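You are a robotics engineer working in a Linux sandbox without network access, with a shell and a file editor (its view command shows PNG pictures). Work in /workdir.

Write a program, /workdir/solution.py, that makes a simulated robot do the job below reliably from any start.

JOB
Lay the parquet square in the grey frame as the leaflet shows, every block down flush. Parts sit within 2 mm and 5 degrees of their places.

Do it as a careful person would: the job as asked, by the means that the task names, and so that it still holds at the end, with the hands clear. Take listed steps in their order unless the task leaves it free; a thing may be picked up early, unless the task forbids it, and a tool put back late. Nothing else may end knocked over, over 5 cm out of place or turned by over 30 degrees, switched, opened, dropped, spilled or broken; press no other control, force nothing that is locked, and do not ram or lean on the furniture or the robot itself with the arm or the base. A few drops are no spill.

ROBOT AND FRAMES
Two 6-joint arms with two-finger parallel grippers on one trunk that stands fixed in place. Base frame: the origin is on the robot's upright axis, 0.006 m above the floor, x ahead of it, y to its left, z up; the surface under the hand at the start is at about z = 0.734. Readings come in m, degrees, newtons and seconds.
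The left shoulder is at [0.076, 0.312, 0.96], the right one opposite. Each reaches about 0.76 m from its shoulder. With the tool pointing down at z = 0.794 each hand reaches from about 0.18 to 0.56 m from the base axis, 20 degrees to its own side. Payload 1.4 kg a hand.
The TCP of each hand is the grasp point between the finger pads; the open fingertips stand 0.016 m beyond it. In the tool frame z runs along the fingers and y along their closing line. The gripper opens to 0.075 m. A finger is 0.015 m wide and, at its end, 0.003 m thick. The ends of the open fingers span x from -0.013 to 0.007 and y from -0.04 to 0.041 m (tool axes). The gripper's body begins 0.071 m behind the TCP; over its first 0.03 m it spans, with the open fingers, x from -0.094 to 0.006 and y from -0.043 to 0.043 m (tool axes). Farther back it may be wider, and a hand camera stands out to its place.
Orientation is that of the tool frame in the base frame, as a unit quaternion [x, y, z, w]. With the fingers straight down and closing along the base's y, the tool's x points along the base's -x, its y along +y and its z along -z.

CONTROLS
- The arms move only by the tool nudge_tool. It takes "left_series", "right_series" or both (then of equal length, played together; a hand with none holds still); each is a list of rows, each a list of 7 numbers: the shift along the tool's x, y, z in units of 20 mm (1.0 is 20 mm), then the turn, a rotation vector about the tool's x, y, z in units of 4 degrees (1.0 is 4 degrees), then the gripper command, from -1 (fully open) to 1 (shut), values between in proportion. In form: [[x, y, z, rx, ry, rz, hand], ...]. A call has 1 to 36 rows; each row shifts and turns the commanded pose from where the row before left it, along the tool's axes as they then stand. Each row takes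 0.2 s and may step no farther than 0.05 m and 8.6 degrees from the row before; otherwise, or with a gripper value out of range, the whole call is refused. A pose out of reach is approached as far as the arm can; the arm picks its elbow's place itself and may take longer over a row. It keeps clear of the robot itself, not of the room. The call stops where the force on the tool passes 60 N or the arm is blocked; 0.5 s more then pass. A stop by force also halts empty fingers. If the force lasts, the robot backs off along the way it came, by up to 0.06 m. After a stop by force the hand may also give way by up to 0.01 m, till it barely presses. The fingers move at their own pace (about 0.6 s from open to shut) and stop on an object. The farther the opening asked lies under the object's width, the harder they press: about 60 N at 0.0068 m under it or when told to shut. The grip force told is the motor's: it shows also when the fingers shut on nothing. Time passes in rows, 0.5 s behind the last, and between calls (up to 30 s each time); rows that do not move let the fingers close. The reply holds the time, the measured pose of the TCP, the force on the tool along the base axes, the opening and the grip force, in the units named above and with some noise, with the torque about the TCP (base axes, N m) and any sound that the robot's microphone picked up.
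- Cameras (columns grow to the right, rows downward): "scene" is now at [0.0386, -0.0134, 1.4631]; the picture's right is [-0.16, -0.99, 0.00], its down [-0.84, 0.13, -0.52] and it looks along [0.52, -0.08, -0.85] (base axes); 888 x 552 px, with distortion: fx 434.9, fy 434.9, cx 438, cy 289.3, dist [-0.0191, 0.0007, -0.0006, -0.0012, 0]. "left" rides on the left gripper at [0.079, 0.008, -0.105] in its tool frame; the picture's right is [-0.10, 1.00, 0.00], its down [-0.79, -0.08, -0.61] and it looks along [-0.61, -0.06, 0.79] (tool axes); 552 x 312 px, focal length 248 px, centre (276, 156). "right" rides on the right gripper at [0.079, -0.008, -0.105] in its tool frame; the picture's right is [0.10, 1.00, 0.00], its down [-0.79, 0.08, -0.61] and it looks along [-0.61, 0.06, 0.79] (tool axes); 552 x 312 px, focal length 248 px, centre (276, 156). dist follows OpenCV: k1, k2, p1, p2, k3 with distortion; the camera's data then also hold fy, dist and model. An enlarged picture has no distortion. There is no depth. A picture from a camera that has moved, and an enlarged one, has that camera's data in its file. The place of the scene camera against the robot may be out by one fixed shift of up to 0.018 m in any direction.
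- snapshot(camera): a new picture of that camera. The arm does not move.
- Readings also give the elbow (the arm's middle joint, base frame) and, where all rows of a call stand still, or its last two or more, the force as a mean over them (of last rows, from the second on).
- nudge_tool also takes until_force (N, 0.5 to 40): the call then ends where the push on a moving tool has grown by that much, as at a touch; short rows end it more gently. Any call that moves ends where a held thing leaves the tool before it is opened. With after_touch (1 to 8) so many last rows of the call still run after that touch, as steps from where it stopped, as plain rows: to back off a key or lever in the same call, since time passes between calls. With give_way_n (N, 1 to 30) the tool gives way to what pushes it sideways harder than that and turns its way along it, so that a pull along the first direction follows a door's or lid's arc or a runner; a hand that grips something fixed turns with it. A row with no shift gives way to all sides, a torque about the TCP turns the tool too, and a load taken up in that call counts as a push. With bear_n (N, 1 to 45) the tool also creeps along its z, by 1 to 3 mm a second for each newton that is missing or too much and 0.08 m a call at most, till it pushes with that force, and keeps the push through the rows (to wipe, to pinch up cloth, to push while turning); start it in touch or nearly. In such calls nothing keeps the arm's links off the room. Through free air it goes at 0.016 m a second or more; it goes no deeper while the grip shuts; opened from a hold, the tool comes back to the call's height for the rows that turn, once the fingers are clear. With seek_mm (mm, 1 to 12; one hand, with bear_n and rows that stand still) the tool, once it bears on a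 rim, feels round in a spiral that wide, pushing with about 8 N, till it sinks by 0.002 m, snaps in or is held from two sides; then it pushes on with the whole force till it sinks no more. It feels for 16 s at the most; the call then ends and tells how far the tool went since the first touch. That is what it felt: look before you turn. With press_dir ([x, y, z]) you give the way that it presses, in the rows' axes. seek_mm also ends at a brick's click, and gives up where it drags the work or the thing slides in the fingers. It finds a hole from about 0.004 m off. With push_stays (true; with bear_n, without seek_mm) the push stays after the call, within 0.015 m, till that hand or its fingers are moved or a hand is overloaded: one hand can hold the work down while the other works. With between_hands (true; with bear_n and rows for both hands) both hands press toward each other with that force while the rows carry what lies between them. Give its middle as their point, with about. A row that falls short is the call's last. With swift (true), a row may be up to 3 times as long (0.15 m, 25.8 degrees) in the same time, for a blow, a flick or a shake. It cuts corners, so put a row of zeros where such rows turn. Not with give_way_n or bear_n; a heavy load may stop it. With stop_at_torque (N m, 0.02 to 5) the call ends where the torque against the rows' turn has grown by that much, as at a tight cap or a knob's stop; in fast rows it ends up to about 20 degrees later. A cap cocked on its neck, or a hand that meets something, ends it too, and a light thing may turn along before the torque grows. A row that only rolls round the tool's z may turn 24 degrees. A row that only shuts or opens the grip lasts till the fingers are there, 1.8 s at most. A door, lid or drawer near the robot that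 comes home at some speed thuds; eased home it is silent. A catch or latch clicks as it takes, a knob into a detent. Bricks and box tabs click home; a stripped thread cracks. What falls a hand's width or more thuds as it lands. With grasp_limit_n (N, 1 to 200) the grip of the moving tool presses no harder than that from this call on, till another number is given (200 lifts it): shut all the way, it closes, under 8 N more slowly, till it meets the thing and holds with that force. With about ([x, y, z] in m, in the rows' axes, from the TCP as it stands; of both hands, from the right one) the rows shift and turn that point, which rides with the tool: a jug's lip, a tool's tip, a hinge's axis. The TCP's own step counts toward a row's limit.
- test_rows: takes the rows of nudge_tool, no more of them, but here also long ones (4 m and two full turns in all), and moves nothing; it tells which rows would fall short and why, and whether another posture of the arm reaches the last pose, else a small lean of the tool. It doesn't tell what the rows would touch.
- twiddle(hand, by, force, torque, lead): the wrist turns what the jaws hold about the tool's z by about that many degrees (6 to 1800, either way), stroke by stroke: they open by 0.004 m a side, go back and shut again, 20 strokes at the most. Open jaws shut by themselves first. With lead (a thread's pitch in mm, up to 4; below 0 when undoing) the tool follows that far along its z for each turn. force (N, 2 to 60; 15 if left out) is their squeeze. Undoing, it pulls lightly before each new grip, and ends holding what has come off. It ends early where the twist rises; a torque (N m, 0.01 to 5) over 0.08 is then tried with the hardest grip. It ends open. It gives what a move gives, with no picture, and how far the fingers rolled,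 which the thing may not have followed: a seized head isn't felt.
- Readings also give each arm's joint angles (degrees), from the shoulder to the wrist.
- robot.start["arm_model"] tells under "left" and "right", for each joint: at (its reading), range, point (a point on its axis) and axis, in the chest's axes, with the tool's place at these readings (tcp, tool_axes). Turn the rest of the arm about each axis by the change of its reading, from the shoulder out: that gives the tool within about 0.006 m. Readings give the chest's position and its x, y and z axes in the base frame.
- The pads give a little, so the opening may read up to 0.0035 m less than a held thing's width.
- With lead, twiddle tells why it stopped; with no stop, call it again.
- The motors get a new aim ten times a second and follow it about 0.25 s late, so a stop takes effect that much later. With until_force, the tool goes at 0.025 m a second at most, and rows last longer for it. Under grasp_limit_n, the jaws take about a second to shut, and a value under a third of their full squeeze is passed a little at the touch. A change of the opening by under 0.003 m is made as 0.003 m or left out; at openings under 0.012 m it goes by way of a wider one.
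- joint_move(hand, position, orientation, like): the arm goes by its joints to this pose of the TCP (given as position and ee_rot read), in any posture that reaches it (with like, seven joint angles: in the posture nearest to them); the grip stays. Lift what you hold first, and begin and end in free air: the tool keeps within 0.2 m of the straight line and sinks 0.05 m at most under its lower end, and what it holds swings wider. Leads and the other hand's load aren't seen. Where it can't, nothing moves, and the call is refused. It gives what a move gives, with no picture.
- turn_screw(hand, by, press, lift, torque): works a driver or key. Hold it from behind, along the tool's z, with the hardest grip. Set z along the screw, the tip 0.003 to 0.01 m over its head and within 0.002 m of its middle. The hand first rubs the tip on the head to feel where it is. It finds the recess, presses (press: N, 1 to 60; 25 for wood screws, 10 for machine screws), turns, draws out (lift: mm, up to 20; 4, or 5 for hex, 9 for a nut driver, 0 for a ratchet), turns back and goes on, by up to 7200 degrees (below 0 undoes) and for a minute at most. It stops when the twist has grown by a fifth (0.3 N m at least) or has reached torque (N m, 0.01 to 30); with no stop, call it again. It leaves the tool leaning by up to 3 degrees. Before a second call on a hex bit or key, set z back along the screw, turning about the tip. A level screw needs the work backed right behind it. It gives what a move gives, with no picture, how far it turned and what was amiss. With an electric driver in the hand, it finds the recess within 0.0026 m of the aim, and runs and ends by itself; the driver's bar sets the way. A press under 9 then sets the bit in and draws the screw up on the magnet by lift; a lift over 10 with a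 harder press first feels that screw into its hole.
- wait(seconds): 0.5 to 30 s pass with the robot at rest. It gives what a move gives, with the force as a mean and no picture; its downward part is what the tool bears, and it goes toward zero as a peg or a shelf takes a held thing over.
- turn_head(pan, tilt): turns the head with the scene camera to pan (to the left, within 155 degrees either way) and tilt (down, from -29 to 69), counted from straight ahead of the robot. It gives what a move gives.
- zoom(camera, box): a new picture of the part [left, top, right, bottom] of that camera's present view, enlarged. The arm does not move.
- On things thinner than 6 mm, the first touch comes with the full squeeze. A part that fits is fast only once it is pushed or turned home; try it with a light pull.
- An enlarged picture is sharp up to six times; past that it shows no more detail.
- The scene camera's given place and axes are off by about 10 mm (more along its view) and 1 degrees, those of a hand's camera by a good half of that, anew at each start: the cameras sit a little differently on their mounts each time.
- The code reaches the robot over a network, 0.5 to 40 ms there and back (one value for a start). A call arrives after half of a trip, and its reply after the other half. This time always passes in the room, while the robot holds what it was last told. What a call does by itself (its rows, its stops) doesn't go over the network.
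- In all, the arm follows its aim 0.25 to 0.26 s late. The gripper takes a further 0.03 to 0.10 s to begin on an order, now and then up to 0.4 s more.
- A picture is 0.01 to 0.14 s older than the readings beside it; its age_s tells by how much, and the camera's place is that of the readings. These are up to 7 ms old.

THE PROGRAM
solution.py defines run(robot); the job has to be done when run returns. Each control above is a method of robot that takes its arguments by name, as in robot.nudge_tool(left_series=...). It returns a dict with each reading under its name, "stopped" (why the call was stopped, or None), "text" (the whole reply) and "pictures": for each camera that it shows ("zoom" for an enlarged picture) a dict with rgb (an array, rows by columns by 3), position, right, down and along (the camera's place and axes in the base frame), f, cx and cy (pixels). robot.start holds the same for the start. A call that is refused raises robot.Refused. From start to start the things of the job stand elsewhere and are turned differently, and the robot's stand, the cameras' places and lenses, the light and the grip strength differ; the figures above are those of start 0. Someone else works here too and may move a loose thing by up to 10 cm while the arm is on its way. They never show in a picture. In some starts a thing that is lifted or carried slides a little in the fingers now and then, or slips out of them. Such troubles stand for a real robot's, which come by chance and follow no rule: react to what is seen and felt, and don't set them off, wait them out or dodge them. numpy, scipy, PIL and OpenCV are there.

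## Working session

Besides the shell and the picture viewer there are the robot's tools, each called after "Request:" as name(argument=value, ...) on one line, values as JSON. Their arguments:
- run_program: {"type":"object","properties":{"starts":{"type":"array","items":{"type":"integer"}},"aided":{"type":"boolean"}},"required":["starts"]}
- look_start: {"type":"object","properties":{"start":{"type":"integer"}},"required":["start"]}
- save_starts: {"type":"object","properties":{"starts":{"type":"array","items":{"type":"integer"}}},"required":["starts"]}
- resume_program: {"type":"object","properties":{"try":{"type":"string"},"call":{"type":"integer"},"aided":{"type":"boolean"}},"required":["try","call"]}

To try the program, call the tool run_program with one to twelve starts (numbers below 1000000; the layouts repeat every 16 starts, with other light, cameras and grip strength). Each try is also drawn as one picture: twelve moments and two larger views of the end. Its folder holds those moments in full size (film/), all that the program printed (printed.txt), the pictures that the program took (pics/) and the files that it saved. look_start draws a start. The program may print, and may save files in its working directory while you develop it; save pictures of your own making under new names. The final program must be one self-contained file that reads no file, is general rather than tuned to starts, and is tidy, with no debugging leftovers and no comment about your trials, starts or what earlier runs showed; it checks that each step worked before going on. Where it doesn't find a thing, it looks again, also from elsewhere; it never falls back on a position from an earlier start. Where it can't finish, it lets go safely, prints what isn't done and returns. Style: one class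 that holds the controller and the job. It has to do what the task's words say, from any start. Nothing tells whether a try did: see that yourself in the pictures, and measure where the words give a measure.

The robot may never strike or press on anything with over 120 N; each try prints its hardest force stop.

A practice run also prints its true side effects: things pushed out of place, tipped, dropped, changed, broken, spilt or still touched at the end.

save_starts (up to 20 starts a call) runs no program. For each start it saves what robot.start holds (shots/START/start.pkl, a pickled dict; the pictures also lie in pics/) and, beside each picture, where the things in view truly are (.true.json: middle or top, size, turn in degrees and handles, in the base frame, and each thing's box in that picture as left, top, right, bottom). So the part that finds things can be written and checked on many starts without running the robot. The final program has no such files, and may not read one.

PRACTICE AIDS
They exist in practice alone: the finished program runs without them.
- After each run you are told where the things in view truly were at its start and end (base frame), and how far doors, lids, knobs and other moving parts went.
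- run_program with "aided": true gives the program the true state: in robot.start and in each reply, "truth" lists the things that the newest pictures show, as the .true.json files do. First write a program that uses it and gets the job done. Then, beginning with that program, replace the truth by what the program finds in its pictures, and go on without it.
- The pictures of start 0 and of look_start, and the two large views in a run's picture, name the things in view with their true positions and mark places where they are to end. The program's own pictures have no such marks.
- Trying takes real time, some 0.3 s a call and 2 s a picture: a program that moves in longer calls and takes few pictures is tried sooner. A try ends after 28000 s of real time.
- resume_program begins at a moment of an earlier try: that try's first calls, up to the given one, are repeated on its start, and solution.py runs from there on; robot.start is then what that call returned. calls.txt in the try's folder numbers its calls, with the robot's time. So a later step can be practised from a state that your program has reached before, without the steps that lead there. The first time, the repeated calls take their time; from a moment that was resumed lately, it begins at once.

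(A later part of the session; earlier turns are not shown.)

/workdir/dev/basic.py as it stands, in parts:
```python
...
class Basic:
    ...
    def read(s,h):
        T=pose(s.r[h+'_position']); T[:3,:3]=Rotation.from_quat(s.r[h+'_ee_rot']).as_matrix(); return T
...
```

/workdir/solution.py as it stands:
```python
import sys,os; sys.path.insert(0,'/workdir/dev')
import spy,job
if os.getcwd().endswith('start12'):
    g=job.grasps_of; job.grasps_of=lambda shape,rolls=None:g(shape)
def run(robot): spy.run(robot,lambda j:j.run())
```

```bash
cd /workdir && cat dev/spy.py dev/brief.py dev/kin.py dev/ed.py tmp/sol_b.py
```

```text
"""Development wrapper: logs robot calls, method calls and fits; can replay a log."""
import pickle,time,traceback,os
import job,vis
from dbg import *
class Spy:
    def __init__(s,robot):
        s.robot=robot; s.start=robot.start; s.Refused=robot.Refused; s.log=[]; s.t=0
    def __getattr__(s,name):
        def f(**k):
            t=time.time(); r=getattr(s.robot,name)(**k); s.t+=time.time()-t
            q=dict(r); q['pictures']={c:dict(p,rgb=cv2.imencode('.png',p['rgb'],[cv2.IMWRITE_PNG_COMPRESSION,1])[1]) for c,p in r['pictures'].items()}
            s.log.append((name,k,q))
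            if r.get('stopped'): say('STOPPED',r['stopped'])
            for line in r['text'].splitlines():
                if not any(line.startswith(x) for x in ('left','right','time_s','chest','head')) and name=='nudge_tool' and line.strip() and line not in SEEN: SEEN.add(line); say('TEXT',line[:200])
            return r
        return f
SEEN=set()
class Replay:
    class Refused(Exception): pass
        D=pickle.load(open(path+'/log.pkl','rb')); s.start=D['start']; s.all=D['log']; s.n=0
    def __getattr__(s,name):
        def f(**k):
            if s.n>=len(s.all) or s.all[s.n][0]!=name: raise EOFError(f'replay ends at {s.n}')
            r=dict(s.all[s.n][2]); s.n+=1; r['pictures']={c:dict(p,rgb=cv2.imdecode(p['rgb'],1)) for c,p in r['pictures'].items()}; return r
        return f
S=Record(depth=0,out=None,spy=None,job=None,fits=[],sups=[],keep=False)
def say(*a):
    print(f'{len(S.spy.log):4d} '+'  '*S.depth+' '.join(fmt(x) for x in a),file=S.out,flush=True)
def rel(T):
    F=S.job.frame; T=inverse(F.pose)@T if F else T
    return '<%.1f %.1f %.1f y%.1f t%.1f>'%(*T[:3,3]/MM,yaw_of(T)/DEG,np.arccos(min(abs(T[2,2]),1))/DEG)
def fmt(x):
    if isinstance(x,np.ndarray): return rel(x) if x.shape==(4,4) else str(np.round(x,2)) if x.size<13 else f'arr{x.shape}'
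    if isinstance(x,(float,np.floating)): return '%.4g'%x
    if isinstance(x,Record):
        d=vars(x)
        if 'pitch' in d: return 'g'+str(np.r_[d['tool'][0,3]/MM,d['heading']/DEG,d['pitch']/DEG,np.arcsin(d['tool'][2,1])/DEG].round().astype(int).tolist()).replace(' ','')
        if 'hand' in d: return d['hand']
        if 'hidden' in d: return 'view'
        if 'kind' in d: return d['kind']+rel(d['pose'])
        if 'support' in d: return 'fit(%.2f)'%d['support']+(rel(d['pose']) if 'pose' in d else '')
        return '{'+' '.join(f'{k}={fmt(v)}' for k,v in d.items() if k not in('shape','tool','hold','depth','end'))+'}'
    if isinstance(x,(list,tuple)): return '['+' '.join(fmt(y) for y in x[:4])+(' ..]' if len(x)>4 else ']')
    return str(x)
def traced(cls,names,quiet=()):
    for n in names:
        if not hasattr(cls,n): continue
        def w(self,*a,_f=getattr(cls,n),_n=n,**k):
            say(_n,*[x for x in a if not isinstance(x,list)],*[f'{p}={fmt(q)}' for p,q in k.items()]); S.depth+=1
            try: r=_f(self,*a,**k)
            except Exception as e: say('!!',repr(e)); raise
            finally: S.depth-=1
            if r is False or isinstance(r,np.bool_) and not r or _n in quiet: say('->',_n,r)
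            return r
        setattr(cls,n,w)
def slot_error(j,b):
    E=[inverse(k)@b.pose@t for k in j.slots(b.kind) for t in job.symmetries(b.kind)]
    e=min((six(e) for e in E),key=norm)
    return 'slot'+str(e.round(1)) if norm(e[:2])<100 else ''
def note(j,what,views,block):
    S.fits.append(Record(n=len(S.spy.log),what=what,frame=j.frame.pose,index=[k for k,b in enumerate(j.blocks) if b is block],
        blocks=[Record(kind=b.kind,pose=b.pose,goal=b.goal,doubted=b.doubted,held=any(a.block is b for a in j.arms)) for b in j.blocks],
        views=[Record(n=v.n,pose=v.pose,hidden=cv2.imencode('.png',v.hidden)[1]) for v in views]))
def load(path):
    D=pickle.load(open(path+'/log.pkl','rb')); F=pickle.load(open(path+'/fits.pkl','rb'))
    def get(n,what=None,k=0):
        f=[f for f in F if f.n==n and what in(None,f.what)][k]; vs=[]
        for u in f.views:
            p=list(D['log'][u.n-1][2]['pictures'].values())[0]; v=vis.make_view(dict(p,rgb=cv2.imdecode(p['rgb'],1))); v.pose=u.pose; v.hidden=cv2.imdecode(u.hidden,0); v.n=u.n; vs.append(v)
        B=[Record(**vars(b),shape=SHAPES[b.kind]) for b in f.blocks]
        return Record(views=vs,frame=Record(shape=FRAME,pose=f.frame),blocks=B,block=B[f.index[0]] if f.index else None,after=getattr(f,'after',None))
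    return D,F,get
def hook():
    P=job.Parquet
    fit0=vis.fit
    def fit(*a,**k):
        r=fit0(*a,**k); S.last=r; S.sups.append(r.support)
        return r
    import find,arm
    mv=vis.make_view
    def make_view(p): v=mv(p); v.n=len(S.spy.log); return v
    job.make_view=make_view
    for m in (vis,find,arm,job): m.fit=fit
    look0=P.look
    def look(self,arm,*a,**k):
        T=self.tool(arm); v=look0(self,arm,*a,**k); note(self,'look',[v],None); say('look',arm.hand,'sup %.2f n%d'%(S.last.support,S.last.count),job.difference(self.tool(arm),T)/sp(1,1,1,1,1,1)); return v
    P.look=look
    ff=P.find_fingers
    def find_fingers(self,arm): r=ff(self,arm); say('fingers %.2f'%S.last.support,six(S.last.motion)); return r
    P.find_fingers=find_fingers
    rf=P.refresh
    def refresh(self,block,*a,**k):
        P0=block.pose; note(self,'refresh',a[0],block); r=rf(self,block,*a,**k); S.fits[-1].after=block.pose; say('refresh',block.kind,r,'%.2f n%d'%(S.last.support,S.last.count),'moved',six(inverse(P0)@block.pose).round(1),slot_error(self,block)); return r
    P.refresh=refresh
    rc=P.recheck
    def recheck(self,block,views):
        P0=block.pose; note(self,'refresh',views,block); n=len(S.sups); r=rc(self,block,views); S.fits[-1].after=block.pose; d=six(inverse(P0)@block.pose)
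        if not r or S.fits[-1].blocks[S.fits[-1].index[0]].doubted or np.abs(d).max()>.7 or len(S.sups)>n+1: say('recheck',block.kind,r,'/'.join('%.2f'%x for x in S.sups[n:]),'n%d'%S.last.count,'moved',d.round(1),slot_error(self,block))
        return r
    P.recheck=recheck
    d0=P.drive
    def drive(self,arm,path,*a,**k):
        r=d0(self,arm,path,*a,**k)
        if any(q is None for q in path): say('drive UNREACHABLE'); return r
        d=job.difference(self.tool(arm),job.true_tool(arm.hand,arm.errors,path[-1]))/sp(1,1,1,1,1,1)
        say('drive %d'%len(path),'miss',d.round(1),'F',np.array(self.reading[arm.hand+'_ft_force']).round(),'gap %.1f'%(self.read_gap(arm)/MM),'' if r else 'FAILED'); return r
    P.drive=drive
    traced(P,'find_workplace survey calibrate travel pick lay put put_away release poke relay search add_block'.split())
def run(robot,body,out='trace.txt'):
    S.spy=Spy(robot); S.out=open(out,'w'); S.moves=[]; hook(); t=time.time()
    try:
        S.job=job.Parquet(S.spy); body(S.job)
    except EOFError as e: print(e)
    except Exception: print(traceback.format_exc()[-900:])
    finally:
        say('real %.0f s, robot %.0f s'%(time.time()-t,S.spy.t))
        say('final',' '.join(b.kind[0]+'(%.1f %.1f)'%tuple(job.offsets(b,b.goal).mean(0)[:2]/MM) for b in sorted(S.job.laid(),key=lambda b:b.kind)))
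        for a in S.job.arms: say(a.hand,'offsets',a.errors[0]/DEG,'backlash',a.errors[4]/DEG,'base',a.errors[5]/sp(1,1,1,1,1,1))
        pickle.dump(S.fits,open(os.path.join(os.path.dirname(out),'fits.pkl'),'wb'))
        if not isinstance(robot,Replay): pickle.dump(dict(start=robot.start,log=S.spy.log,moves=S.moves),open('log.pkl','wb'))
"""Short digest of a trace: one line per top-level action."""
import sys,re
def digest(path):
    acts=[]
    for l in open(path+'/trace.txt'):
        n,rest=l[:4].strip(),l[5:].rstrip()
        if not rest.startswith(' '): acts.append([n,rest,[]])
        elif acts: acts[-1][2].append(rest.strip())
    for n,h,body in acts:
        w=h.split()[0]; m=re.search(r'arm=(\w)',h); k=re.search(r'block=(\w+)<(\S+) (\S+)',h); c=re.findall(r'cost=([\d.]+)',h)
        s=f"{n} {w} {m.group(1) if m else ''} {k.group(1)+'@%.0f,%.0f'%(float(k.group(2)),float(k.group(3))) if k else ''} {'c%.0f'%float(c[-1]) if c else ''}"
        g=re.search(r'grasp=g(\S+)',h)
        if g and w=='pick': s+=' '+g.group(1)
        sh=re.search(r'short=([\d.]+)',h)
        if sh and float(sh.group(1)): s+=' short'+sh.group(1)
        st=re.search(r'stroke=(\[.*?\])',h)
        if st: s+=' '+re.sub(r' +',' ',st.group(1))
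        if re.search(r'way=\[.* -1\. *\]',h): s+=' TOP'
        sl=[]; first=True
        for b in body:
            if b.startswith('look'): first=True; sup=float(b.split()[3]); sl+=['L%.2f'%sup] if sup<.75 else []
            elif b.startswith('refresh') and (first or 'False' in b):
                first=False; x=re.search(r'slot\[(.*)\]',b)
                if 'False' in b: sl.append('NO:'+b.split()[1]+b.split()[3])
                elif x and w in('lay','poke'): v=x.group(1).split(); sl.append('('+' '.join(v[:3])+')')
            elif b.startswith('recheck'):
                x=re.search(r'slot\[(.*)\]',b) or re.search(r'moved \[(.*)\]',b); v=b.split()
                if 'False' in b: sl.append('NO:'+v[1]+v[3])
                elif 'slot' in b or '/' in v[3]: sl.append(v[1][0]+(v[3] if '/' in v[3] else '')+'['+' '.join(x.group(1).split()[i] for i in (0,1,2,5))+']')
            elif b.startswith(('STOPPED','->','!!','add_block','release','drive UN')) and n not in('8','9','10'): sl.append('|' if b.startswith('release') else b[:60])
        if w in('drive','left','right','calibrate','find_workplace') and not sl: continue
        if w in('final','real'): s=h
        print(' =>' if w=='survey' else '\n'+re.sub(' +',' ',s),' '.join(sl),end='')
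for p in sys.argv[1:]: print('==',p,end=''); digest(p); print()
"""Kinematic dry run of the planner on the true layouts (no physics, no vision)."""
import sys,time,os; sys.path.insert(0,'/workdir/dev')
from job import *
import pickle,data
def layouts():
    p='/workdir/tmp/layouts.pkl'
    if os.path.exists(p): return pickle.load(open(p,'rb'))
    F=pickle.load(open('/workdir/tmp/frames.pkl','rb')); A=pickle.load(open('/workdir/tmp/align.pkl','rb')); L={}
    for s in range(16):
        D=data.load(s); w=make_view(data.wide(D)); G=flat_pose(*F[s][:3,3],yaw_of(F[s])); w.pose=G@inverse(F[s])@w.pose
        lf=find_leaflet(w,Record(shape=FRAME,pose=G))
        L[s]=dict(frame=A[s]@G,leaflet=A[s]@lf.pose,blocks=[(t['name'].split()[0],t['centre'],t['yaw']) for t in D['truth'] if t['name'].split()[0] in SHAPES])
        for f in __import__('glob').glob(f'/workdir/runs/00[57]_start{s}/log.pkl'): pass
    pickle.dump(L,open(p,'wb')); return L
class Dry(Parquet):
    def __init__(s,L,seed):
        s.q={h:PARKED*(SIDE[h],1,1,1,1,1) for h in SIDE}
        super().__init__(Record(start=None,Refused=KeyError)); r=np.random.default_rng(seed); s.out=[]
        X=pose((*r.normal(size=2)*.005*(seed>0),r.uniform(-.01,.01)*(seed>0)))
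        s.frame=Record(shape=FRAME,pose=X@L['frame']); s.leaflet=Record(shape=LEAFLET,pose=X@L['leaflet']); s.bench=s.frame.pose[2,3]-PLATE
        for k,c,y in L['blocks']: s.add_block(k,flat_pose(*(X[:2,3]+c[:2]),s.bench+THICK,y*DEG+np.pi))
        for a in s.arms: a.errors[0]=r.normal(size=6)*2*DEG*(seed>0); a.parked=True
    def read_joints(s,h): return s.q[h]
    def read_gap(s,a): return width_of(s.now) if a.gap==0 and s.now else a.gap
    now=None
    def drive(s,a,path):
        if any(q is None for q in path): s.out.append('UNREACH'); return False
        a.plan=s.q[a.hand]=path[-1]; return True
    def find_workplace(s): return True
    def survey(s):
        for b in s.blocks: b.doubted=False
    def search(s): pass
    def find_fingers(s,a): a.camera=1
    def look(s,a): return Record(placed=True)
    def close_up(s,*a): return []
    def refresh(s,b,*a): b.doubted=False; return True
    def pick(s,p):
        s.now=p.block; r=super().pick(p); s.out.append('%s%s%.0f%s'%(p.block.kind[0].upper(),p.arm.hand[0],p.cost,'' if r else '!')); return r
    def lay(s,p): r=super().lay(p); s.out[-1]+='>%.0f%s%s'%(p.cost,'s%d'%(p.short/MM) if p.short else '','' if r else '!'); return r
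    def put(s,p): r=super().put(p); s.out[-1]+='>put%.0f%s'%(p.cost,'' if r else '!'); return r
    def poke(s,p): s.now=None; r=super().poke(p); s.out.append('poke%s%.0f/%d%s'%(p.block.kind[0],p.cost,norm(p.stroke)/MM,'' if r else '!')); return r
if __name__=='__main__':
    L=layouts(); seed=int(sys.argv[1])
    for k in map(int,sys.argv[2:]):
        t=time.time(); j=Dry(L[k],seed*(k+1)); n=len(j.blocks); j.work(); print(k,n,j.unfinished(),'%.0fs'%(time.time()-t),' '.join(j.out[:30]),flush=True)
"""Helpers for scripted edits."""
class File:
    def __init__(s,n): s.p=f'/workdir/dev/{n}.py'; s.t=open(s.p).read()
    def __enter__(s): return s
    def __exit__(s,e,*a):
        if e is None: open(s.p,'w').write(s.t)
    def sub(s,a,b):
        assert s.t.count(a)==1,(s.t.count(a),a); s.t=s.t.replace(a,b)
    def cut(s,a,b,new):
        assert s.t.count(a)==1,(s.t.count(a),a); i=s.t.index(a); j=s.t.index(b,i+1) if b else len(s.t); s.t=s.t[:i]+new+s.t[j:]
import sys; sys.path.insert(0,'/workdir/dev')
import spy
def run(robot): spy.run(robot,lambda j:j.run())
```

```bash
cd /workdir && cat > dev/build.py <<'EOF'
"""Joins the development modules into the self-contained solution."""
import re,sys
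head='''"""Lays the parquet square in the grey frame.

The scene camera maps the frame and the blocks by fitting their edges. Each hand's camera is fitted to that map, which
shows how the arm's readings err. The blocks then go in ring by ring, from the outside in. Every step is checked in
pictures, and the next one is chosen from what they show.
"""
'''
parts=[]
for n in 'geo vis find arm job'.split():
    t=open(f'/workdir/dev/{n}.py').read()
    t=re.sub(r'^from (geo|vis|find|arm) import \*\n\n','',t)
    parts.append(t.strip('\n'))
open(sys.argv[1] if len(sys.argv)>1 else '/workdir/solution.py','w').write(head+'\n\n\n'.join(parts)+'\n')
EOF
python3 dev/build.py && wc solution.py && python3 -c "import solution" && echo ok
```

```text
 1446  9065 72604 solution.py
ok
```

Request:
run_program(starts=[0,2,4])

```text
start 0: the program ran to its end; ended at 1784 s after 629 calls; force stops 0; side effects: none; picture: runs/017_start0/film.png
truly, at the start (base frame, m): oak border middle [0.346, -0.052, 0.744], turned 79.0 degrees; oak border middle [0.467, -0.265, 0.744], turned 4.0 degrees; oak border middle [0.44, -0.384, 0.744], turned -14.0 degrees; oak border middle [0.549, -0.488, 0.744], turned 173.0 degrees; walnut strip middle [0.659, 0.163, 0.744], turned -5.0 degrees; walnut strip middle [0.511, 0.104, 0.744], turned -2.0 degrees; walnut strip middle [0.586, 0.29, 0.744], turned -36.0 degrees; walnut strip middle [0.567, 0.423, 0.744], turned 124.0 degrees; maple block middle [0.381, 0.158, 0.744], turned 154.0 degrees; maple block middle [0.421, 0.431, 0.744], turned 12.0 degrees; maple block middle [0.679, 0.38, 0.744], turned -158.0 degrees; maple block middle [0.454, 0.297, 0.744], turned 109.0 degrees; cherry square middle [0.509, 0.195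, 0.744], turned 42.0 degrees; stripped gear middle [0.427, 0.746, 0.738], turned -65.0 degrees; blue tray middle [0.55, 0.666, 0.747], turned -99.0 degrees
truly, at the end (base frame, m): oak border middle [0.532, 0.04, 0.756], turned 175.0 degrees; oak border middle [0.62, -0.062, 0.756], turned 85.0 degrees; oak border middle [0.517, -0.149, 0.756], turned -5.0 degrees; oak border middle [0.429, -0.047, 0.756], turned -95.0 degrees; walnut strip middle [0.529, -0.122, 0.756], turned 175.0 degrees; walnut strip middle [0.592, -0.051, 0.755], turned -95.0 degrees; walnut strip middle [0.521, 0.013, 0.756], turned -5.0 degrees; walnut strip middle [0.457, -0.058, 0.756], turned 85.0 degrees; maple block middle [0.488, -0.032, 0.756], turned 85.0 degrees; maple block middle [0.547, -0.018, 0.756], turned -5.0 degrees; maple block middle [0.504, -0.09, 0.756], turned 175.0 degrees; maple block middle [0.562, -0.077, 0.756], turned 85.0 degrees; cherry square middle [0.525, -0.054, 0.756], turned -5.0 degrees
The parquet square is laid.

start 2: the program ran to its end; ended at 1116 s after 442 calls; force stops 0; side effects: none; picture: runs/017_start2/film.png
truly, at the start (base frame, m): oak border middle [0.457, -0.027, 0.755], turned 16.0 degrees; oak border middle [0.479, -0.108, 0.755], turned 19.0 degrees; oak border middle [0.587, -0.168, 0.755], turned 15.0 degrees; oak border middle [0.586, -0.251, 0.755], turned 20.0 degrees; walnut strip middle [0.583, 0.464, 0.755], turned -38.0 degrees; walnut strip middle [0.448, 0.722, 0.755], turned 93.0 degrees; walnut strip middle [0.461, 0.591, 0.755], turned 21.0 degrees; walnut strip middle [0.292, 0.574, 0.755], turned -102.0 degrees; maple block middle [0.245, 0.319, 0.755], turned -106.0 degrees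; maple block middle [0.379, 0.343, 0.755], turned 14.0 degrees; maple block middle [0.349, 0.464, 0.755], turned -5.0 degrees; maple block middle [0.213, 0.457, 0.755], turned -114.0 degrees; cherry square middle [0.279, 0.141, 0.755], turned 165.0 degrees
truly, at the end (base frame, m): oak border middle [0.366, 0.131, 0.767], turned -75.0 degrees; oak border middle [0.482, 0.063, 0.767], turned 15.0 degrees; oak border middle [0.434, 0.248, 0.767], turned -165.0 degrees; oak border middle [0.55, 0.18, 0.767], turned 105.0 degrees; walnut strip middle [0.395, 0.129, 0.767], turned -75.0 degrees; walnut strip middle [0.521, 0.182, 0.767], turned -75.0 degrees; walnut strip middle [0.484, 0.093, 0.767], turned 15.0 degrees; walnut strip middle [0.431, 0.218, 0.767], turned -165.0 degrees; maple block middle [0.467, 0.197, 0.767], turned -165.0 degrees; maple block middle [0.499, 0.147, 0.767], turned -75.0 degrees; maple block middle [0.449, 0.113, 0.767], turned 15.0 degrees; maple block middle [0.416, 0.164, 0.767], turned 105.0 degrees; cherry square middle [0.457, 0.155, 0.767], turned -75.0 degrees; blue tray middle [0.243, 0.843, 0.758], turned -79.0 degrees
The parquet square is laid.

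start 4: the program ran to its end; ended at 578 s after 263 calls; force stops 0; side effects: none; picture: runs/017_start4/film.png
truly, at the start (base frame, m): oak border middle [0.507, -0.274, 0.745], turned -11.0 degrees; oak border middle [0.524, -0.362, 0.745], turned 2.0 degrees; oak border middle [0.477, -0.422, 0.745], turned 0.0 degrees; oak border middle [0.418, -0.518, 0.745], turned -1.0 degrees; walnut strip middle [0.465, 0.08, 0.745], turned -9.0 degrees; walnut strip middle [0.639, 0.229, 0.745], turned -175.0 degrees; walnut strip middle [0.672, 0.273, 0.745], turned 178.0 degrees; walnut strip middle [0.49, 0.309, 0.745], turned 16.0 degrees; maple block middle [0.318, -0.132, 0.745], turned -117.0 degrees; maple block middle [0.338, 0.208, 0.745], turned 35.0 degrees; maple block middle [0.542, 0.427, 0.745], turned 160.0 degrees; maple block middle [0.371, 0.418, 0.745], turned 140.0 degrees; cherry square middle [0.51, 0.158, 0.745], turned 54.0 degrees; blue tray middle [0.455, 0.636, 0.748], turned -93.0 degrees; stripped gear middle [0.324, 0.704, 0.739], turned -59.0 degrees
truly, at the end (base frame, m): oak border middle [0.5, 0.012, 0.757], turned -179.0 degrees; oak border middle [0.596, -0.082, 0.757], turned 91.0 degrees; oak border middle [0.503, -0.179, 0.757], turned 1.0 degrees; oak border middle [0.406, -0.085, 0.757], turned -89.0 degrees; walnut strip middle [0.465, 0.08, 0.745], turned -9.0 degrees; walnut strip middle [0.639, 0.229, 0.745], turned -175.0 degrees; walnut strip middle [0.568, -0.073, 0.757], turned 91.0 degrees; walnut strip middle [0.492, -0.016, 0.757], turned 1.0 degrees; maple block middle [0.318, -0.132, 0.745], turned -117.0 degrees; maple block middle [0.338, 0.208, 0.745], turned 35.0 degrees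; maple block middle [0.542, 0.427, 0.745], turned 160.0 degrees; maple block middle [0.371, 0.418, 0.745], turned 140.0 degrees; cherry square middle [0.51, 0.158, 0.745], turned 54.0 degrees; stripped gear middle [0.324, 0.704, 0.739], turned -59.0 degrees
Not done; still to be laid: 3 walnut, 4 maple, 1 cherry.
```

View /workdir/runs/017_start4/film.png

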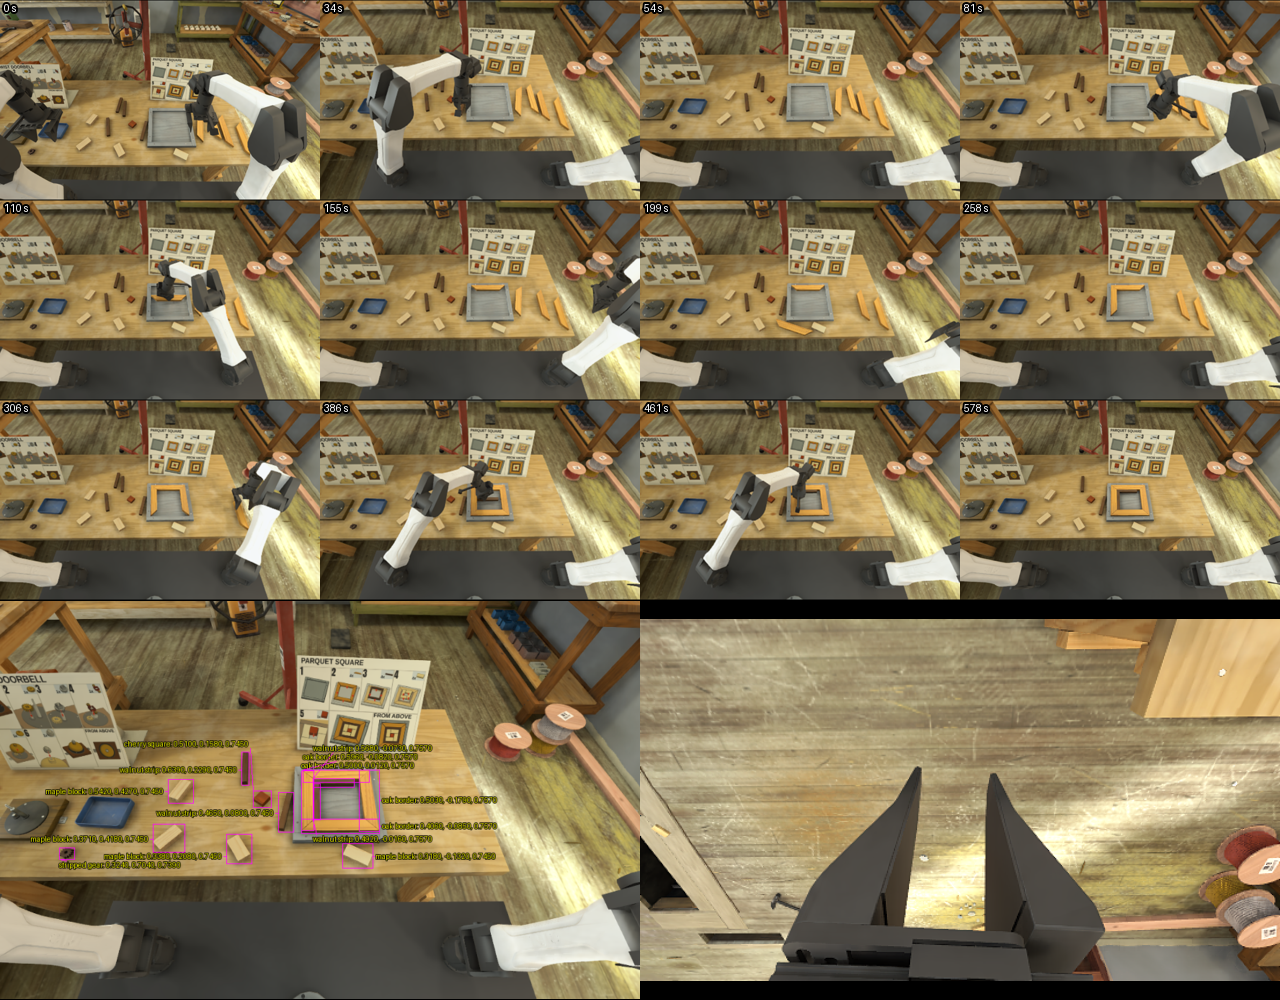

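```bash
cd /workdir && cp solution.py tmp/sol_v1.py && cp tmp/sol_b.py solution.py && ls runs/017_start4 runs/017_start4/pics | tail -12; df -h /workdir | tail -1; du -sh runs
```

```text
296_zoom.json
296_zoom.png
297_zoom.json
297_zoom.png
298_zoom.json
298_zoom.png
299_zoom.json
299_zoom.png
300_zoom.json
300_zoom.png
301_zoom.json
301_zoom.png
/dev/vda        252G  3.4G   78G   5% /
2.0G	runs
```

Request:
run_program(starts=[4,5,6,7,8,10], aided=true)

```text
start 4: the program ran to its end; ended at 1526 s after 609 calls; force stops 0; side effects: none; picture: runs/018_start4/film.png
truly, at the start (base frame, m): oak border middle [0.507, -0.274, 0.745], turned -11.0 degrees; oak border middle [0.524, -0.362, 0.745], turned 2.0 degrees; oak border middle [0.477, -0.422, 0.745], turned 0.0 degrees; oak border middle [0.418, -0.518, 0.745], turned -1.0 degrees; walnut strip middle [0.465, 0.08, 0.745], turned -9.0 degrees; walnut strip middle [0.639, 0.229, 0.745], turned -175.0 degrees; walnut strip middle [0.672, 0.273, 0.745], turned 178.0 degrees; walnut strip middle [0.49, 0.309, 0.745], turned 16.0 degrees; maple block middle [0.318, -0.132, 0.745], turned -117.0 degrees; maple block middle [0.338, 0.208, 0.745], turned 35.0 degrees; maple block middle [0.542, 0.427, 0.745], turned 160.0 degrees; maple block middle [0.371, 0.418, 0.745], turned 140.0 degrees; cherry square middle [0.51, 0.158, 0.745], turned 54.0 degrees; blue tray middle [0.455, 0.636, 0.748], turned -93.0 degrees; stripped gear middle [0.324, 0.704, 0.739], turned -59.0 degrees
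truly, at the end (base frame, m): oak border middle [0.5, 0.012, 0.757], turned -179.0 degrees; oak border middle [0.596, -0.083, 0.757], turned 91.0 degrees; oak border middle [0.502, -0.179, 0.757], turned 1.0 degrees; oak border middle [0.405, -0.085, 0.757], turned -89.0 degrees; walnut strip middle [0.512, -0.151, 0.757], turned 1.0 degrees; walnut strip middle [0.434, -0.095, 0.757], turned 91.0 degrees; walnut strip middle [0.568, -0.073, 0.757], turned 91.0 degrees; walnut strip middle [0.49, -0.016, 0.757], turned 1.0 degrees; maple block middle [0.54, -0.101, 0.757], turned 91.0 degrees; maple block middle [0.461, -0.064, 0.757], turned -89.0 degrees; maple block middle [0.519, -0.044, 0.757], turned -179.0 degrees; maple block middle [0.481, -0.123, 0.757], turned -179.0 degrees; cherry square middle [0.502, -0.084, 0.757], turned 1.0 degrees; stripped gear middle [0.324, 0.704, 0.739], turned -59.0 degrees
Not done; still to be laid: 1 cherry.

start 5: the program ran to its end; ended at 669 s after 316 calls; force stops 0; side effects: none; picture: runs/018_start5/film.png
truly, at the start (base frame, m): oak border middle [0.383, -0.318, 0.751], turned 9.0 degrees; oak border middle [0.453, -0.417, 0.751], turned -3.0 degrees; oak border middle [0.433, -0.475, 0.751], turned -6.0 degrees; oak border middle [0.428, -0.54, 0.751], turned -6.0 degrees; walnut strip middle [0.582, 0.064, 0.751], turned -58.0 degrees; walnut strip middle [0.592, 0.166, 0.751], turned 3.0 degrees; walnut strip middle [0.594, 0.243, 0.751], turned -1.0 degrees; walnut strip middle [0.555, 0.334, 0.751], turned -172.0 degrees; maple block middle [0.319, 0.04, 0.751], turned -105.0 degrees; maple block middle [0.406, 0.274, 0.751], turned -21.0 degrees; maple block middle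 [0.355, 0.421, 0.751], turned 135.0 degrees; maple block middle [0.333, 0.132, 0.751], turned -158.0 degrees; cherry square middle [0.481, 0.032, 0.751], turned -132.0 degrees; stripped gear middle [0.363, 0.663, 0.746], turned -64.0 degrees; blue tray middle [0.488, 0.584, 0.754], turned -98.0 degrees; leaflet middle [0.748, -0.211, 0.874], turned -93.0 degrees
truly, at the end (base frame, m): oak border middle [0.377, -0.13, 0.763], turned -94.0 degrees; oak border middle [0.567, -0.144, 0.763], turned 86.0 degrees; oak border middle [0.465, -0.232, 0.763], turned -4.0 degrees; oak border middle [0.478, -0.042, 0.763], turned 176.0 degrees; walnut strip middle [0.538, -0.133, 0.763], turned 86.0 degrees; walnut strip middle [0.407, -0.142, 0.763], turned -94.0 degrees; walnut strip middle [0.467, -0.07, 0.763], turned -4.0 degrees; walnut strip middle [0.555, 0.334, 0.751], turned -172.0 degrees; maple block middle [0.319, 0.04, 0.751], turned -105.0 degrees; maple block middle [0.406, 0.274, 0.751], turned -21.0 degrees; maple block middle [0.355, 0.421, 0.751], turned 135.0 degrees; maple block middle [0.333, 0.132, 0.751], turned -158.0 degrees; cherry square middle [0.481, 0.032, 0.751], turned -132.0 degrees; stripped gear middle [0.363, 0.663, 0.746], turned -64.0 degrees
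Not done; still to be laid: 2 walnut, 4 maple, 1 cherry.

start 6: the program ran to its end; ended at 974 s after 421 calls; force stops 0; side effects: none; picture: runs/018_start6/film.png
truly, at the start (base frame, m): oak border middle [0.346, -0.351, 0.743], turned 7.0 degrees; oak border middle [0.386, -0.446, 0.743], turned -5.0 degrees; oak border middle [0.37, -0.509, 0.743], turned -8.0 degrees; oak border middle [0.374, -0.597, 0.743], turned -4.0 degrees; walnut strip middle [0.57, 0.087, 0.743], turned -9.0 degrees; walnut strip middle [0.422, 0.022, 0.743], turned -11.0 degrees; walnut strip middle [0.319, 0.183, 0.743], turned 18.0 degrees; walnut strip middle [0.607, 0.278, 0.743], turned 115.0 degrees; maple block middle [0.287, -0.016, 0.743], turned -127.0 degrees; maple block middle [0.452, 0.298, 0.743], turned 47.0 degrees; maple block middle [0.355, 0.283, 0.743], turned -103.0 degrees; maple block middle [0.341, 0.099, 0.743], turned -9.0 degrees; cherry square middle [0.564, 0.028, 0.743], turned -176.0 degrees; blue tray middle [0.474, 0.54, 0.746], turned -100.0 degrees; stripped gear middle [0.352, 0.624, 0.738], turned -66.0 degrees
truly, at the end (base frame, m): oak border middle [0.441, -0.084, 0.755], turned 174.0 degrees; oak border middle [0.525, -0.19, 0.755], turned 84.0 degrees; oak border middle [0.335, -0.168, 0.755], turned -96.0 degrees; oak border middle [0.42, -0.274, 0.755], turned -6.0 degrees; walnut strip middle [0.428, -0.111, 0.755], turned -6.0 degrees; walnut strip middle [0.433, -0.247, 0.755], turned -6.0 degrees; walnut strip middle [0.498, -0.177, 0.755], turned 84.0 degrees; walnut strip middle [0.362, -0.181, 0.755], turned 84.0 degrees; maple block middle [0.467, -0.203, 0.755], turned 84.0 degrees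; maple block middle [0.454, -0.143, 0.755], turned -7.0 degrees; maple block middle [0.393, -0.155, 0.755], turned 84.0 degrees; maple block middle [0.406, -0.215, 0.755], turned -6.0 degrees; cherry square middle [0.429, -0.178, 0.755], turned 82.0 degrees; stripped gear middle [0.352, 0.624, 0.738], turned -66.0 degrees
The parquet square is laid.

start 7: the program ran to its end; ended at 535 s after 262 calls; force stops 0; side effects: none; picture: runs/018_start7/film.png
truly, at the start (base frame, m): oak border middle [0.513, -0.228, 0.758], turned 22.0 degrees; oak border middle [0.55, -0.32, 0.758], turned 10.0 degrees; oak border middle [0.568, -0.384, 0.758], turned 14.0 degrees; oak border middle [0.591, -0.45, 0.758], turned -173.0 degrees; walnut strip middle [0.451, 0.182, 0.758], turned 119.0 degrees; walnut strip middle [0.582, 0.318, 0.758], turned 33.0 degrees; walnut strip middle [0.325, 0.411, 0.758], turned -171.0 degrees; walnut strip middle [0.338, 0.293, 0.758], turned -159.0 degrees; maple block middle [0.258, 0.174, 0.758], turned -174.0 degrees; maple block middle [0.31, -0.095, 0.758], turned 29.0 degrees; maple block middle [0.292, 0.051, 0.758], turned -77.0 degrees; maple block middle [0.462, 0.454, 0.758], turned -114.0 degrees; cherry square middle [0.372, 0.174, 0.758], turned 161.0 degrees; blue tray middle [0.302, 0.649, 0.761], turned -82.0 degrees
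truly, at the end (base frame, m): oak border middle [0.396, -0.068, 0.77], turned -78.0 degrees; oak border middle [0.509, -0.141, 0.77], turned 12.0 degrees; oak border middle [0.582, -0.028, 0.77], turned 102.0 degrees; oak border middle [0.469, 0.046, 0.77], turned -168.0 degrees; walnut strip middle [0.451, 0.182, 0.758], turned 119.0 degrees; walnut strip middle [0.553, -0.024, 0.77], turned -78.0 degrees; walnut strip middle [0.466, 0.015, 0.77], turned -168.0 degrees; walnut strip middle [0.512, -0.111, 0.77], turned 12.0 degrees; maple block middle [0.258, 0.174, 0.758], turned -174.0 degrees; maple block middle [0.31, -0.095, 0.758], turned 29.0 degrees; maple block middle [0.292, 0.051, 0.758], turned -77.0 degrees; maple block middle [0.462, 0.454, 0.758], turned -114.0 degrees; cherry square middle [0.372, 0.174, 0.758], turned 161.0 degrees; stripped gear middle [0.16, 0.69, 0.753], turned -48.0 degrees; blue tray middle [0.302, 0.649, 0.761], turned -82.0 degrees
Not done; still to be laid: 1 oak, 1 walnut, 4 maple, 1 cherry.

start 8: the program ran to its end; ended at 996 s after 415 calls; force stops 0; side effects: none; picture: runs/018_start8/film.png
truly, at the start (base frame, m): oak border middle [0.475, -0.131, 0.756], turned 6.0 degrees; oak border middle [0.594, -0.205, 0.756], turned 3.0 degrees; oak border middle [0.525, -0.295, 0.756], turned 14.0 degrees; oak border middle [0.523, -0.377, 0.756], turned -179.0 degrees; walnut strip middle [0.461, 0.224, 0.756], turned 14.0 degrees; walnut strip middle [0.457, 0.367, 0.756], turned 9.0 degrees; walnut strip middle [0.48, 0.434, 0.756], turned 8.0 degrees; walnut strip middle [0.471, 0.475, 0.756], turned 15.0 degrees; maple block middle [0.236, 0.388, 0.756], turned -71.0 degrees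; maple block middle [0.352, 0.272, 0.756], turned -110.0 degrees; maple block middle [0.258, 0.275, 0.756], turned 55.0 degrees; maple block middle [0.458, 0.542, 0.756], turned -32.0 degrees; cherry square middle [0.343, 0.453, 0.756], turned -177.0 degrees; leaflet middle [0.717, 0.224, 0.88], turned -70.0 degrees
truly, at the end (base frame, m): oak border middle [0.458, 0.137, 0.768], turned -168.0 degrees; oak border middle [0.571, 0.063, 0.768], turned 102.0 degrees; oak border middle [0.497, -0.05, 0.768], turned 12.0 degrees; oak border middle [0.384, 0.024, 0.768], turned -78.0 degrees; walnut strip middle [0.5, -0.021, 0.768], turned 12.0 degrees; walnut strip middle [0.413, 0.019, 0.768], turned -78.0 degrees; walnut strip middle [0.455, 0.107, 0.768], turned 12.0 degrees; walnut strip middle [0.541, 0.067, 0.768], turned -78.0 degrees; maple block middle [0.52, 0.031, 0.768], turned 102.0 degrees; maple block middle [0.467, 0.001, 0.768], turned 12.0 degrees; maple block middle [0.435, 0.053, 0.768], turned -78.0 degrees; maple block middle [0.488, 0.084, 0.768], turned 12.0 degrees; cherry square middle [0.478, 0.042, 0.768], turned -168.0 degrees; stripped gear middle [0.153, 0.782, 0.751], turned -48.0 degrees; blue tray middle [0.295, 0.741, 0.759], turned -82.0 degrees
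The parquet square is laid.

start 10: the program ran to its end; ended at 962 s after 401 calls; force stops 0; side effects: none; picture: runs/018_start10/film.png
truly, at the start (base frame, m): oak border middle [0.444, -0.128, 0.751], turned -152.0 degrees; oak border middle [0.481, -0.214, 0.751], turned 8.0 degrees; oak border middle [0.479, -0.311, 0.751], turned -154.0 degrees; oak border middle [0.545, -0.374, 0.751], turned -166.0 degrees; walnut strip middle [0.47, 0.242, 0.751], turned -174.0 degrees; walnut strip middle [0.528, 0.4, 0.751], turned -8.0 degrees; walnut strip middle [0.464, 0.476, 0.751], turned 4.0 degrees; walnut strip middle [0.407, 0.513, 0.751], turned 14.0 degrees; maple block middle [0.327, 0.564, 0.751], turned -103.0 degrees; maple block middle [0.214, 0.244, 0.751], turned 149.0 degrees; maple block middle [0.262, 0.355, 0.751], turned -172.0 degrees; maple block middle [0.222, 0.464, 0.751], turned -83.0 degrees; cherry square middle [0.328, 0.209, 0.751], turned -140.0 degrees; leaflet middle [0.7, 0.136, 0.874], turned -77.0 degrees
truly, at the end (base frame, m): oak border middle [0.344, 0.036, 0.763], turned -75.0 degrees; oak border middle [0.461, -0.031, 0.763], turned 15.0 degrees; oak border middle [0.529, 0.085, 0.763], turned 105.0 degrees; oak border middle [0.411, 0.153, 0.763], turned -165.0 degrees; walnut strip middle [0.464, -0.001, 0.763], turned -165.0 degrees; walnut strip middle [0.499, 0.087, 0.763], turned -75.0 degrees; walnut strip middle [0.374, 0.034, 0.763], turned -75.0 degrees; walnut strip middle [0.409, 0.123, 0.763], turned 15.0 degrees; maple block middle [0.479, 0.052, 0.763], turned 105.0 degrees; maple block middle [0.394, 0.068, 0.763], turned -75.0 degrees; maple block middle [0.446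, 0.104, 0.763], turned -165.0 degrees; maple block middle [0.427, 0.018, 0.763], turned -165.0 degrees; cherry square middle [0.436, 0.062, 0.763], turned -73.0 degrees; blue tray middle [0.216, 0.747, 0.754], turned -79.0 degrees
The parquet square is laid.
```

```bash
cd /workdir && python3 dev/brief.py runs/018_start5 runs/018_start7 | cut -c1-420; python3 dev/brief.py runs/018_start4 | tail -8 | cut -c1-500; cat tmp/v.py
```

```text
== runs/018_start5 => 
43 pick r oak@-15,-404 c0 [23,180,23,0] 
47 lay r c2 (4. 1.4 24.2) STOPPED stopped in row 5 (right hand): the held thing left t
51 ->   => o[-0.4 -3.5 -0. -0.5]
54 relay  | => 
70 pick r oak@1,-281 c0 [23,180,23,0] 
75 lay r c2 (2.6 -0.6 27.9) (-0.3 1.1 23.7) (-0.6 -0.8 0.6) | => o[-0.5 -0.1 0. -0.2]
91 pick l oak@-47,261 c0 [-5,0,23,0] 
96 lay l c1 (-4.1 2.3 24.) (-0.6 -1.4 23.4) (1.1 0.6 17.2) (0.5 -0.9 23.4) (1.3 1.3 8.8) (0.9 2.1 23.9) (1.5 0.8 8.7) (0.1 -0.1 22.9) (1.6 0.6 7.9)
124 ->  
124 put_away  | => o[0.8 0.7 0. -0.]
135 pick r oak@-45,225 c0 [-5,0,23,0] 
140 lay r c1 (-2.3 -0.5 23.8) (-0.2 0.4 23.8) (0.4 0.5 7.1) (-0.7 -0. 23.8) (0.1 0.1 0.9) | => o[-0.6 -0.1 0. -0.1]
161 pick r oak@-76,-187 c0 [-23,180,-12,0] 
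166 lay r c1 (-4.3 2.7 21.) (0.3 -0.5 23.4) (0.9 0.4 2.1) | => o[-0. -0.3 0. -0.1] o[0.3 0.1 0. -0.2]
181 pick r oak@-15,-340 c0 [-2,180,0,0] 
186 lay r c5 STOPPED stopped in row 6 (right hand): the held thing left t -> travel False
187 ->   => o0.52/0.99[-1.7 5.5 -47.2 -3.]
190 pick r oak@-13,-345 c0 [-2,180,0,0] 
195 lay r c5 (-2. 1.8 23.5) (0.2 -0.5 24.5) (-0. -0.6 3.) | => o[-0.1 -0.3 0. -0.1]
209 pick l walnut@95,388 c0 [-22,0,23,0] 
214 lay l c1 (-0.6 1.4 24.3) (0.5 -0.3 24.3) (1.4 0.6 14.9) | => w[0.2 0.3 0. 0.3]
229 relay  | => 
245 pick r walnut@-179,26 c0 [5,0,-12,0] 
250 lay r c0 (-2. 1. 26.8) (0.2 -0.4 25.4) (0.6 0.3 10.2) | => w[0.4 -0.5 -0. -0.4]
266 pick l walnut@99,311 c0 [22,180,23,0] 
271 lay l c2 (1.8 0.2 25.1) (-0.6 -0.5 24.9) (0.2 0.2 13.6) | => w0.53/0.53/1.00[1.3 1. 4. -0.4]
287 poke r walnut@-68,-8 c1 [-0. -0. -0.] TOP  => w0.53/0.53/1.00[1.3 14.3 -10.4 -0.4]
295 relay  
295 ->   => w[0.4 -0.5 0. -0.4] o[0.4 0.4 0. -0.] o[-0. 0.6 0. 0.] o[-0.2 -0.2 0. -0.] w[0.4 0.4 0. 0.2] w0.38/0.53/1.00[1.3 14.3 -10.4 -0.4] o[0.3 -0. 0. -0.1]
302 relay  
302 ->   => w[0.5 -0.5 0. -0.4] o[0.4 0.4 0. -0.] o[-0. 0.6 0. 0.] o[-0.2 -0.2 0. -0.] w[0.4 0.4 0. 0.1] w0.43/0.53/1.00[1.3 14.3 -10.4 -0.4] o[0.3 -0. 0. -0.1]
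309 relay  
309 ->   => w[0.4 -0.5 0. -0.4] o[0.4 0.4 0. -0.] o[-0. 0.6 0. 0.] o[-0.2 -0.2 0. -0.] w[0.4 0.4 0. 0.2] w0.36/0.53/1.00[1.3 14.3 -10.4 -0.4] o[0.3 -0. 0. -0.1]
316 relay  
316 ->  
real 504 s, robot 455 s 
final o(0.4 0.4) o(-0.0 0.6) o(-0.2 -0.2) o(0.3 -0.0) w(0.4 -0.5) w(0.4 0.4) 
== runs/018_start7 => 
45 pick r oak@6,-345 c0 [5,180,23,0] 
49 lay r c7 short0.096 (0.5 -94.4 20.4) (1.2 -95.7 24.3) (-0.4 -93.8 4.3) | => o[0.5 -94.4 0. 2.3]
64 poke r oak@1,-0 c1 [ 0.1 0.02 -0. ]  => o[0.2 0.8 -0. 0.]
72 pick r oak@15,-415 c0 [-23,0,23,0] 
77 lay r c1 (-3.1 -1.9 20.3) (0.8 0.7 24.3) (0.7 0.2 5.2) | => o[0.2 -0.4 0. 0.1]
93 pick r oak@2,-279 c0 [2,180,12,0] 
98 lay r c0 (1.6 1.5 23.1) (0.1 0.6 24.4) (0.8 0. 1.3) | => o[0.5 -0.2 0. -0.1]
113 pick r oak@-14,-182 c0 [16,180,0,0] 
118 lay r c1 (-0.3 4.2 23.6) (-0.9 -0.3 24.4) (0.8 0.3 7.) (1.5 0.3 22.1) (0.1 0.3 4.4) | => o[-0. -0.3 0. -0.2]
140 pick l walnut@169,338 c0 [-41,0,33,0] 
145 lay l c3 (-0.2 0.7 28.2) (-1.4 -0.9 23.2) (0.1 0.4 14.4) | => w0.74/0.84[1. -0.4 0. -1.7]
161 poke r walnut@66,8 c2 [ 0. 0. -0.]  => w[0.7 1.5 -0. -0.6]
169 pick l walnut@-62,483 c0 [-2,0,12,0] 
173 lay l c1 (1.6 1.3 29.5) (-0.9 2.1 24.8) (1.1 0.4 10.6) | => w[0.4 -0.7 0. 0.1]
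189 relay  | => o0.81/1.00[0.4 -0.4 0. -0.1]
204 pick l walnut@-53,432 c0 [44,0,-33,0] L0.50 NO:walnut0.30
206 ->   => NO:walnut0.02/0.23/0.23 add_block walnut <0.1 486.9 7.1 y85.2 t0.0>
215 pick l walnut@0,487 c0 [44,0,-33,0] 
219 lay l c6 (-5.4 -0.3 27.7) (-0.1 -0.2 22.5) (-0.3 1. 15.8) (-0.7 1. 23.1) (-0.2 0.2 15.6) | => w[0.5 1.8 0. -0.4] w[-0.4 0.6 0. -0.1] o0.71/0.61/0.87[-7.3 3.2 11.5 0.1] => o0.50/0.62/0.94[-11.3 3.6 19.5 -0.] o[1. 0.8 -0. 0.] w[0.5 -0.8 0. 0.1] o[-0.6 0.6 0. -0.] o[-1. -0.1 -0. 0.1] w[0.6 1.8 0. -0.3] w[-0.4 0.6 0. -0.1] => o0.53/0.72/0.93[-9.2 4. 24.6 -0.2] o[1. 0.8 -0. 0.] w[0.5 -0.8 0. 0.1] o[-0.6 0.6 0. -0.] o[
real 412 s, robot 373 s 
final o(1.1 0.8) o(-0.6 0.6) o(-0.7 -0.1) w(0.6 -0.8) w(0.7 1.9) w(-0.4 0.6) 
607 relay  
607 ->   => m[0.6 0.5 0. -0.1] o[0.2 0.3 0. -0.] m[-0.3 1. 0. -0.1] o[0.1 0.6 0. -0.] w[-0.2 0.7 0. 0.2] o[0.2 0.4 0. 0.] w[-0.4 1.2 0. 0.1] m[0.3 1. 0. -0.1] m[-0.7 1.5 0. -0.2] w[-0.2 0.2 0. 0.1] w[-0.1 0.6 0. 0.1] o[0.6 0.8 0. -0.] c0.52/0.50/0.88[-0.9 1.4 1.9 -1.]
608 relay  
608 ->   => m[0.6 0.5 0. -0.1] o[0.2 0.3 0. -0.] m[-0.3 1. 0. -0.2] o[0.1 0.6 0. -0.] w[-0.2 0.7 0. 0.2] o[0.2 0.4 0. 0.] w[-0.4 1.3 0. 0.1] m0.82/0.82[0.2 1. 0. -0.1] m[-0.7 1.5 0. -0.2] w[-0.2 0.2 0. 0.1] w[-0.1 0.6 0. 0.1] o[0.6 0.8 0. -0.] c0.50/0.65/0.92[-1.5 1.4 2.8 -1.2]
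609 relay  
609 ->  
real 1027 s, robot 926 s 
final m(0.6 0.5) m(-0.3 1.0) m(0.2 1.0) m(-0.7 1.5) o(0.2 0.3) o(0.1 0.6) o(0.2 0.4) o(0.6 0.8) w(-0.2 0.7) w(-0.4 1.3) w(-0.2 0.2) w(-0.1 0.6) 
import sys; sys.path.insert(0,'/workdir/dev')
import spy
from dbg import *
from job import *
D,F,get=spy.load(sys.argv[1]); ims=[]
for n in sys.argv[2:]:
    g=get(int(n),'refresh')
    for v in g.views:
        im=draw(v,[placed(g.block,g.after)],[g.frame]+[b for b in g.blocks if b is not g.block],1)
        if im.shape[1]>600 or im.shape[0]>400: k=min(552/im.shape[1],400/im.shape[0]); im=cv2.resize(im,None,fx=k,fy=k,interpolation=cv2.INTER_AREA)
        cv2.putText(im,n,(5,20),0,.6,(0,0,255),2); ims.append(im)
sheet(ims,2 if len(ims)<7 else 4)
```

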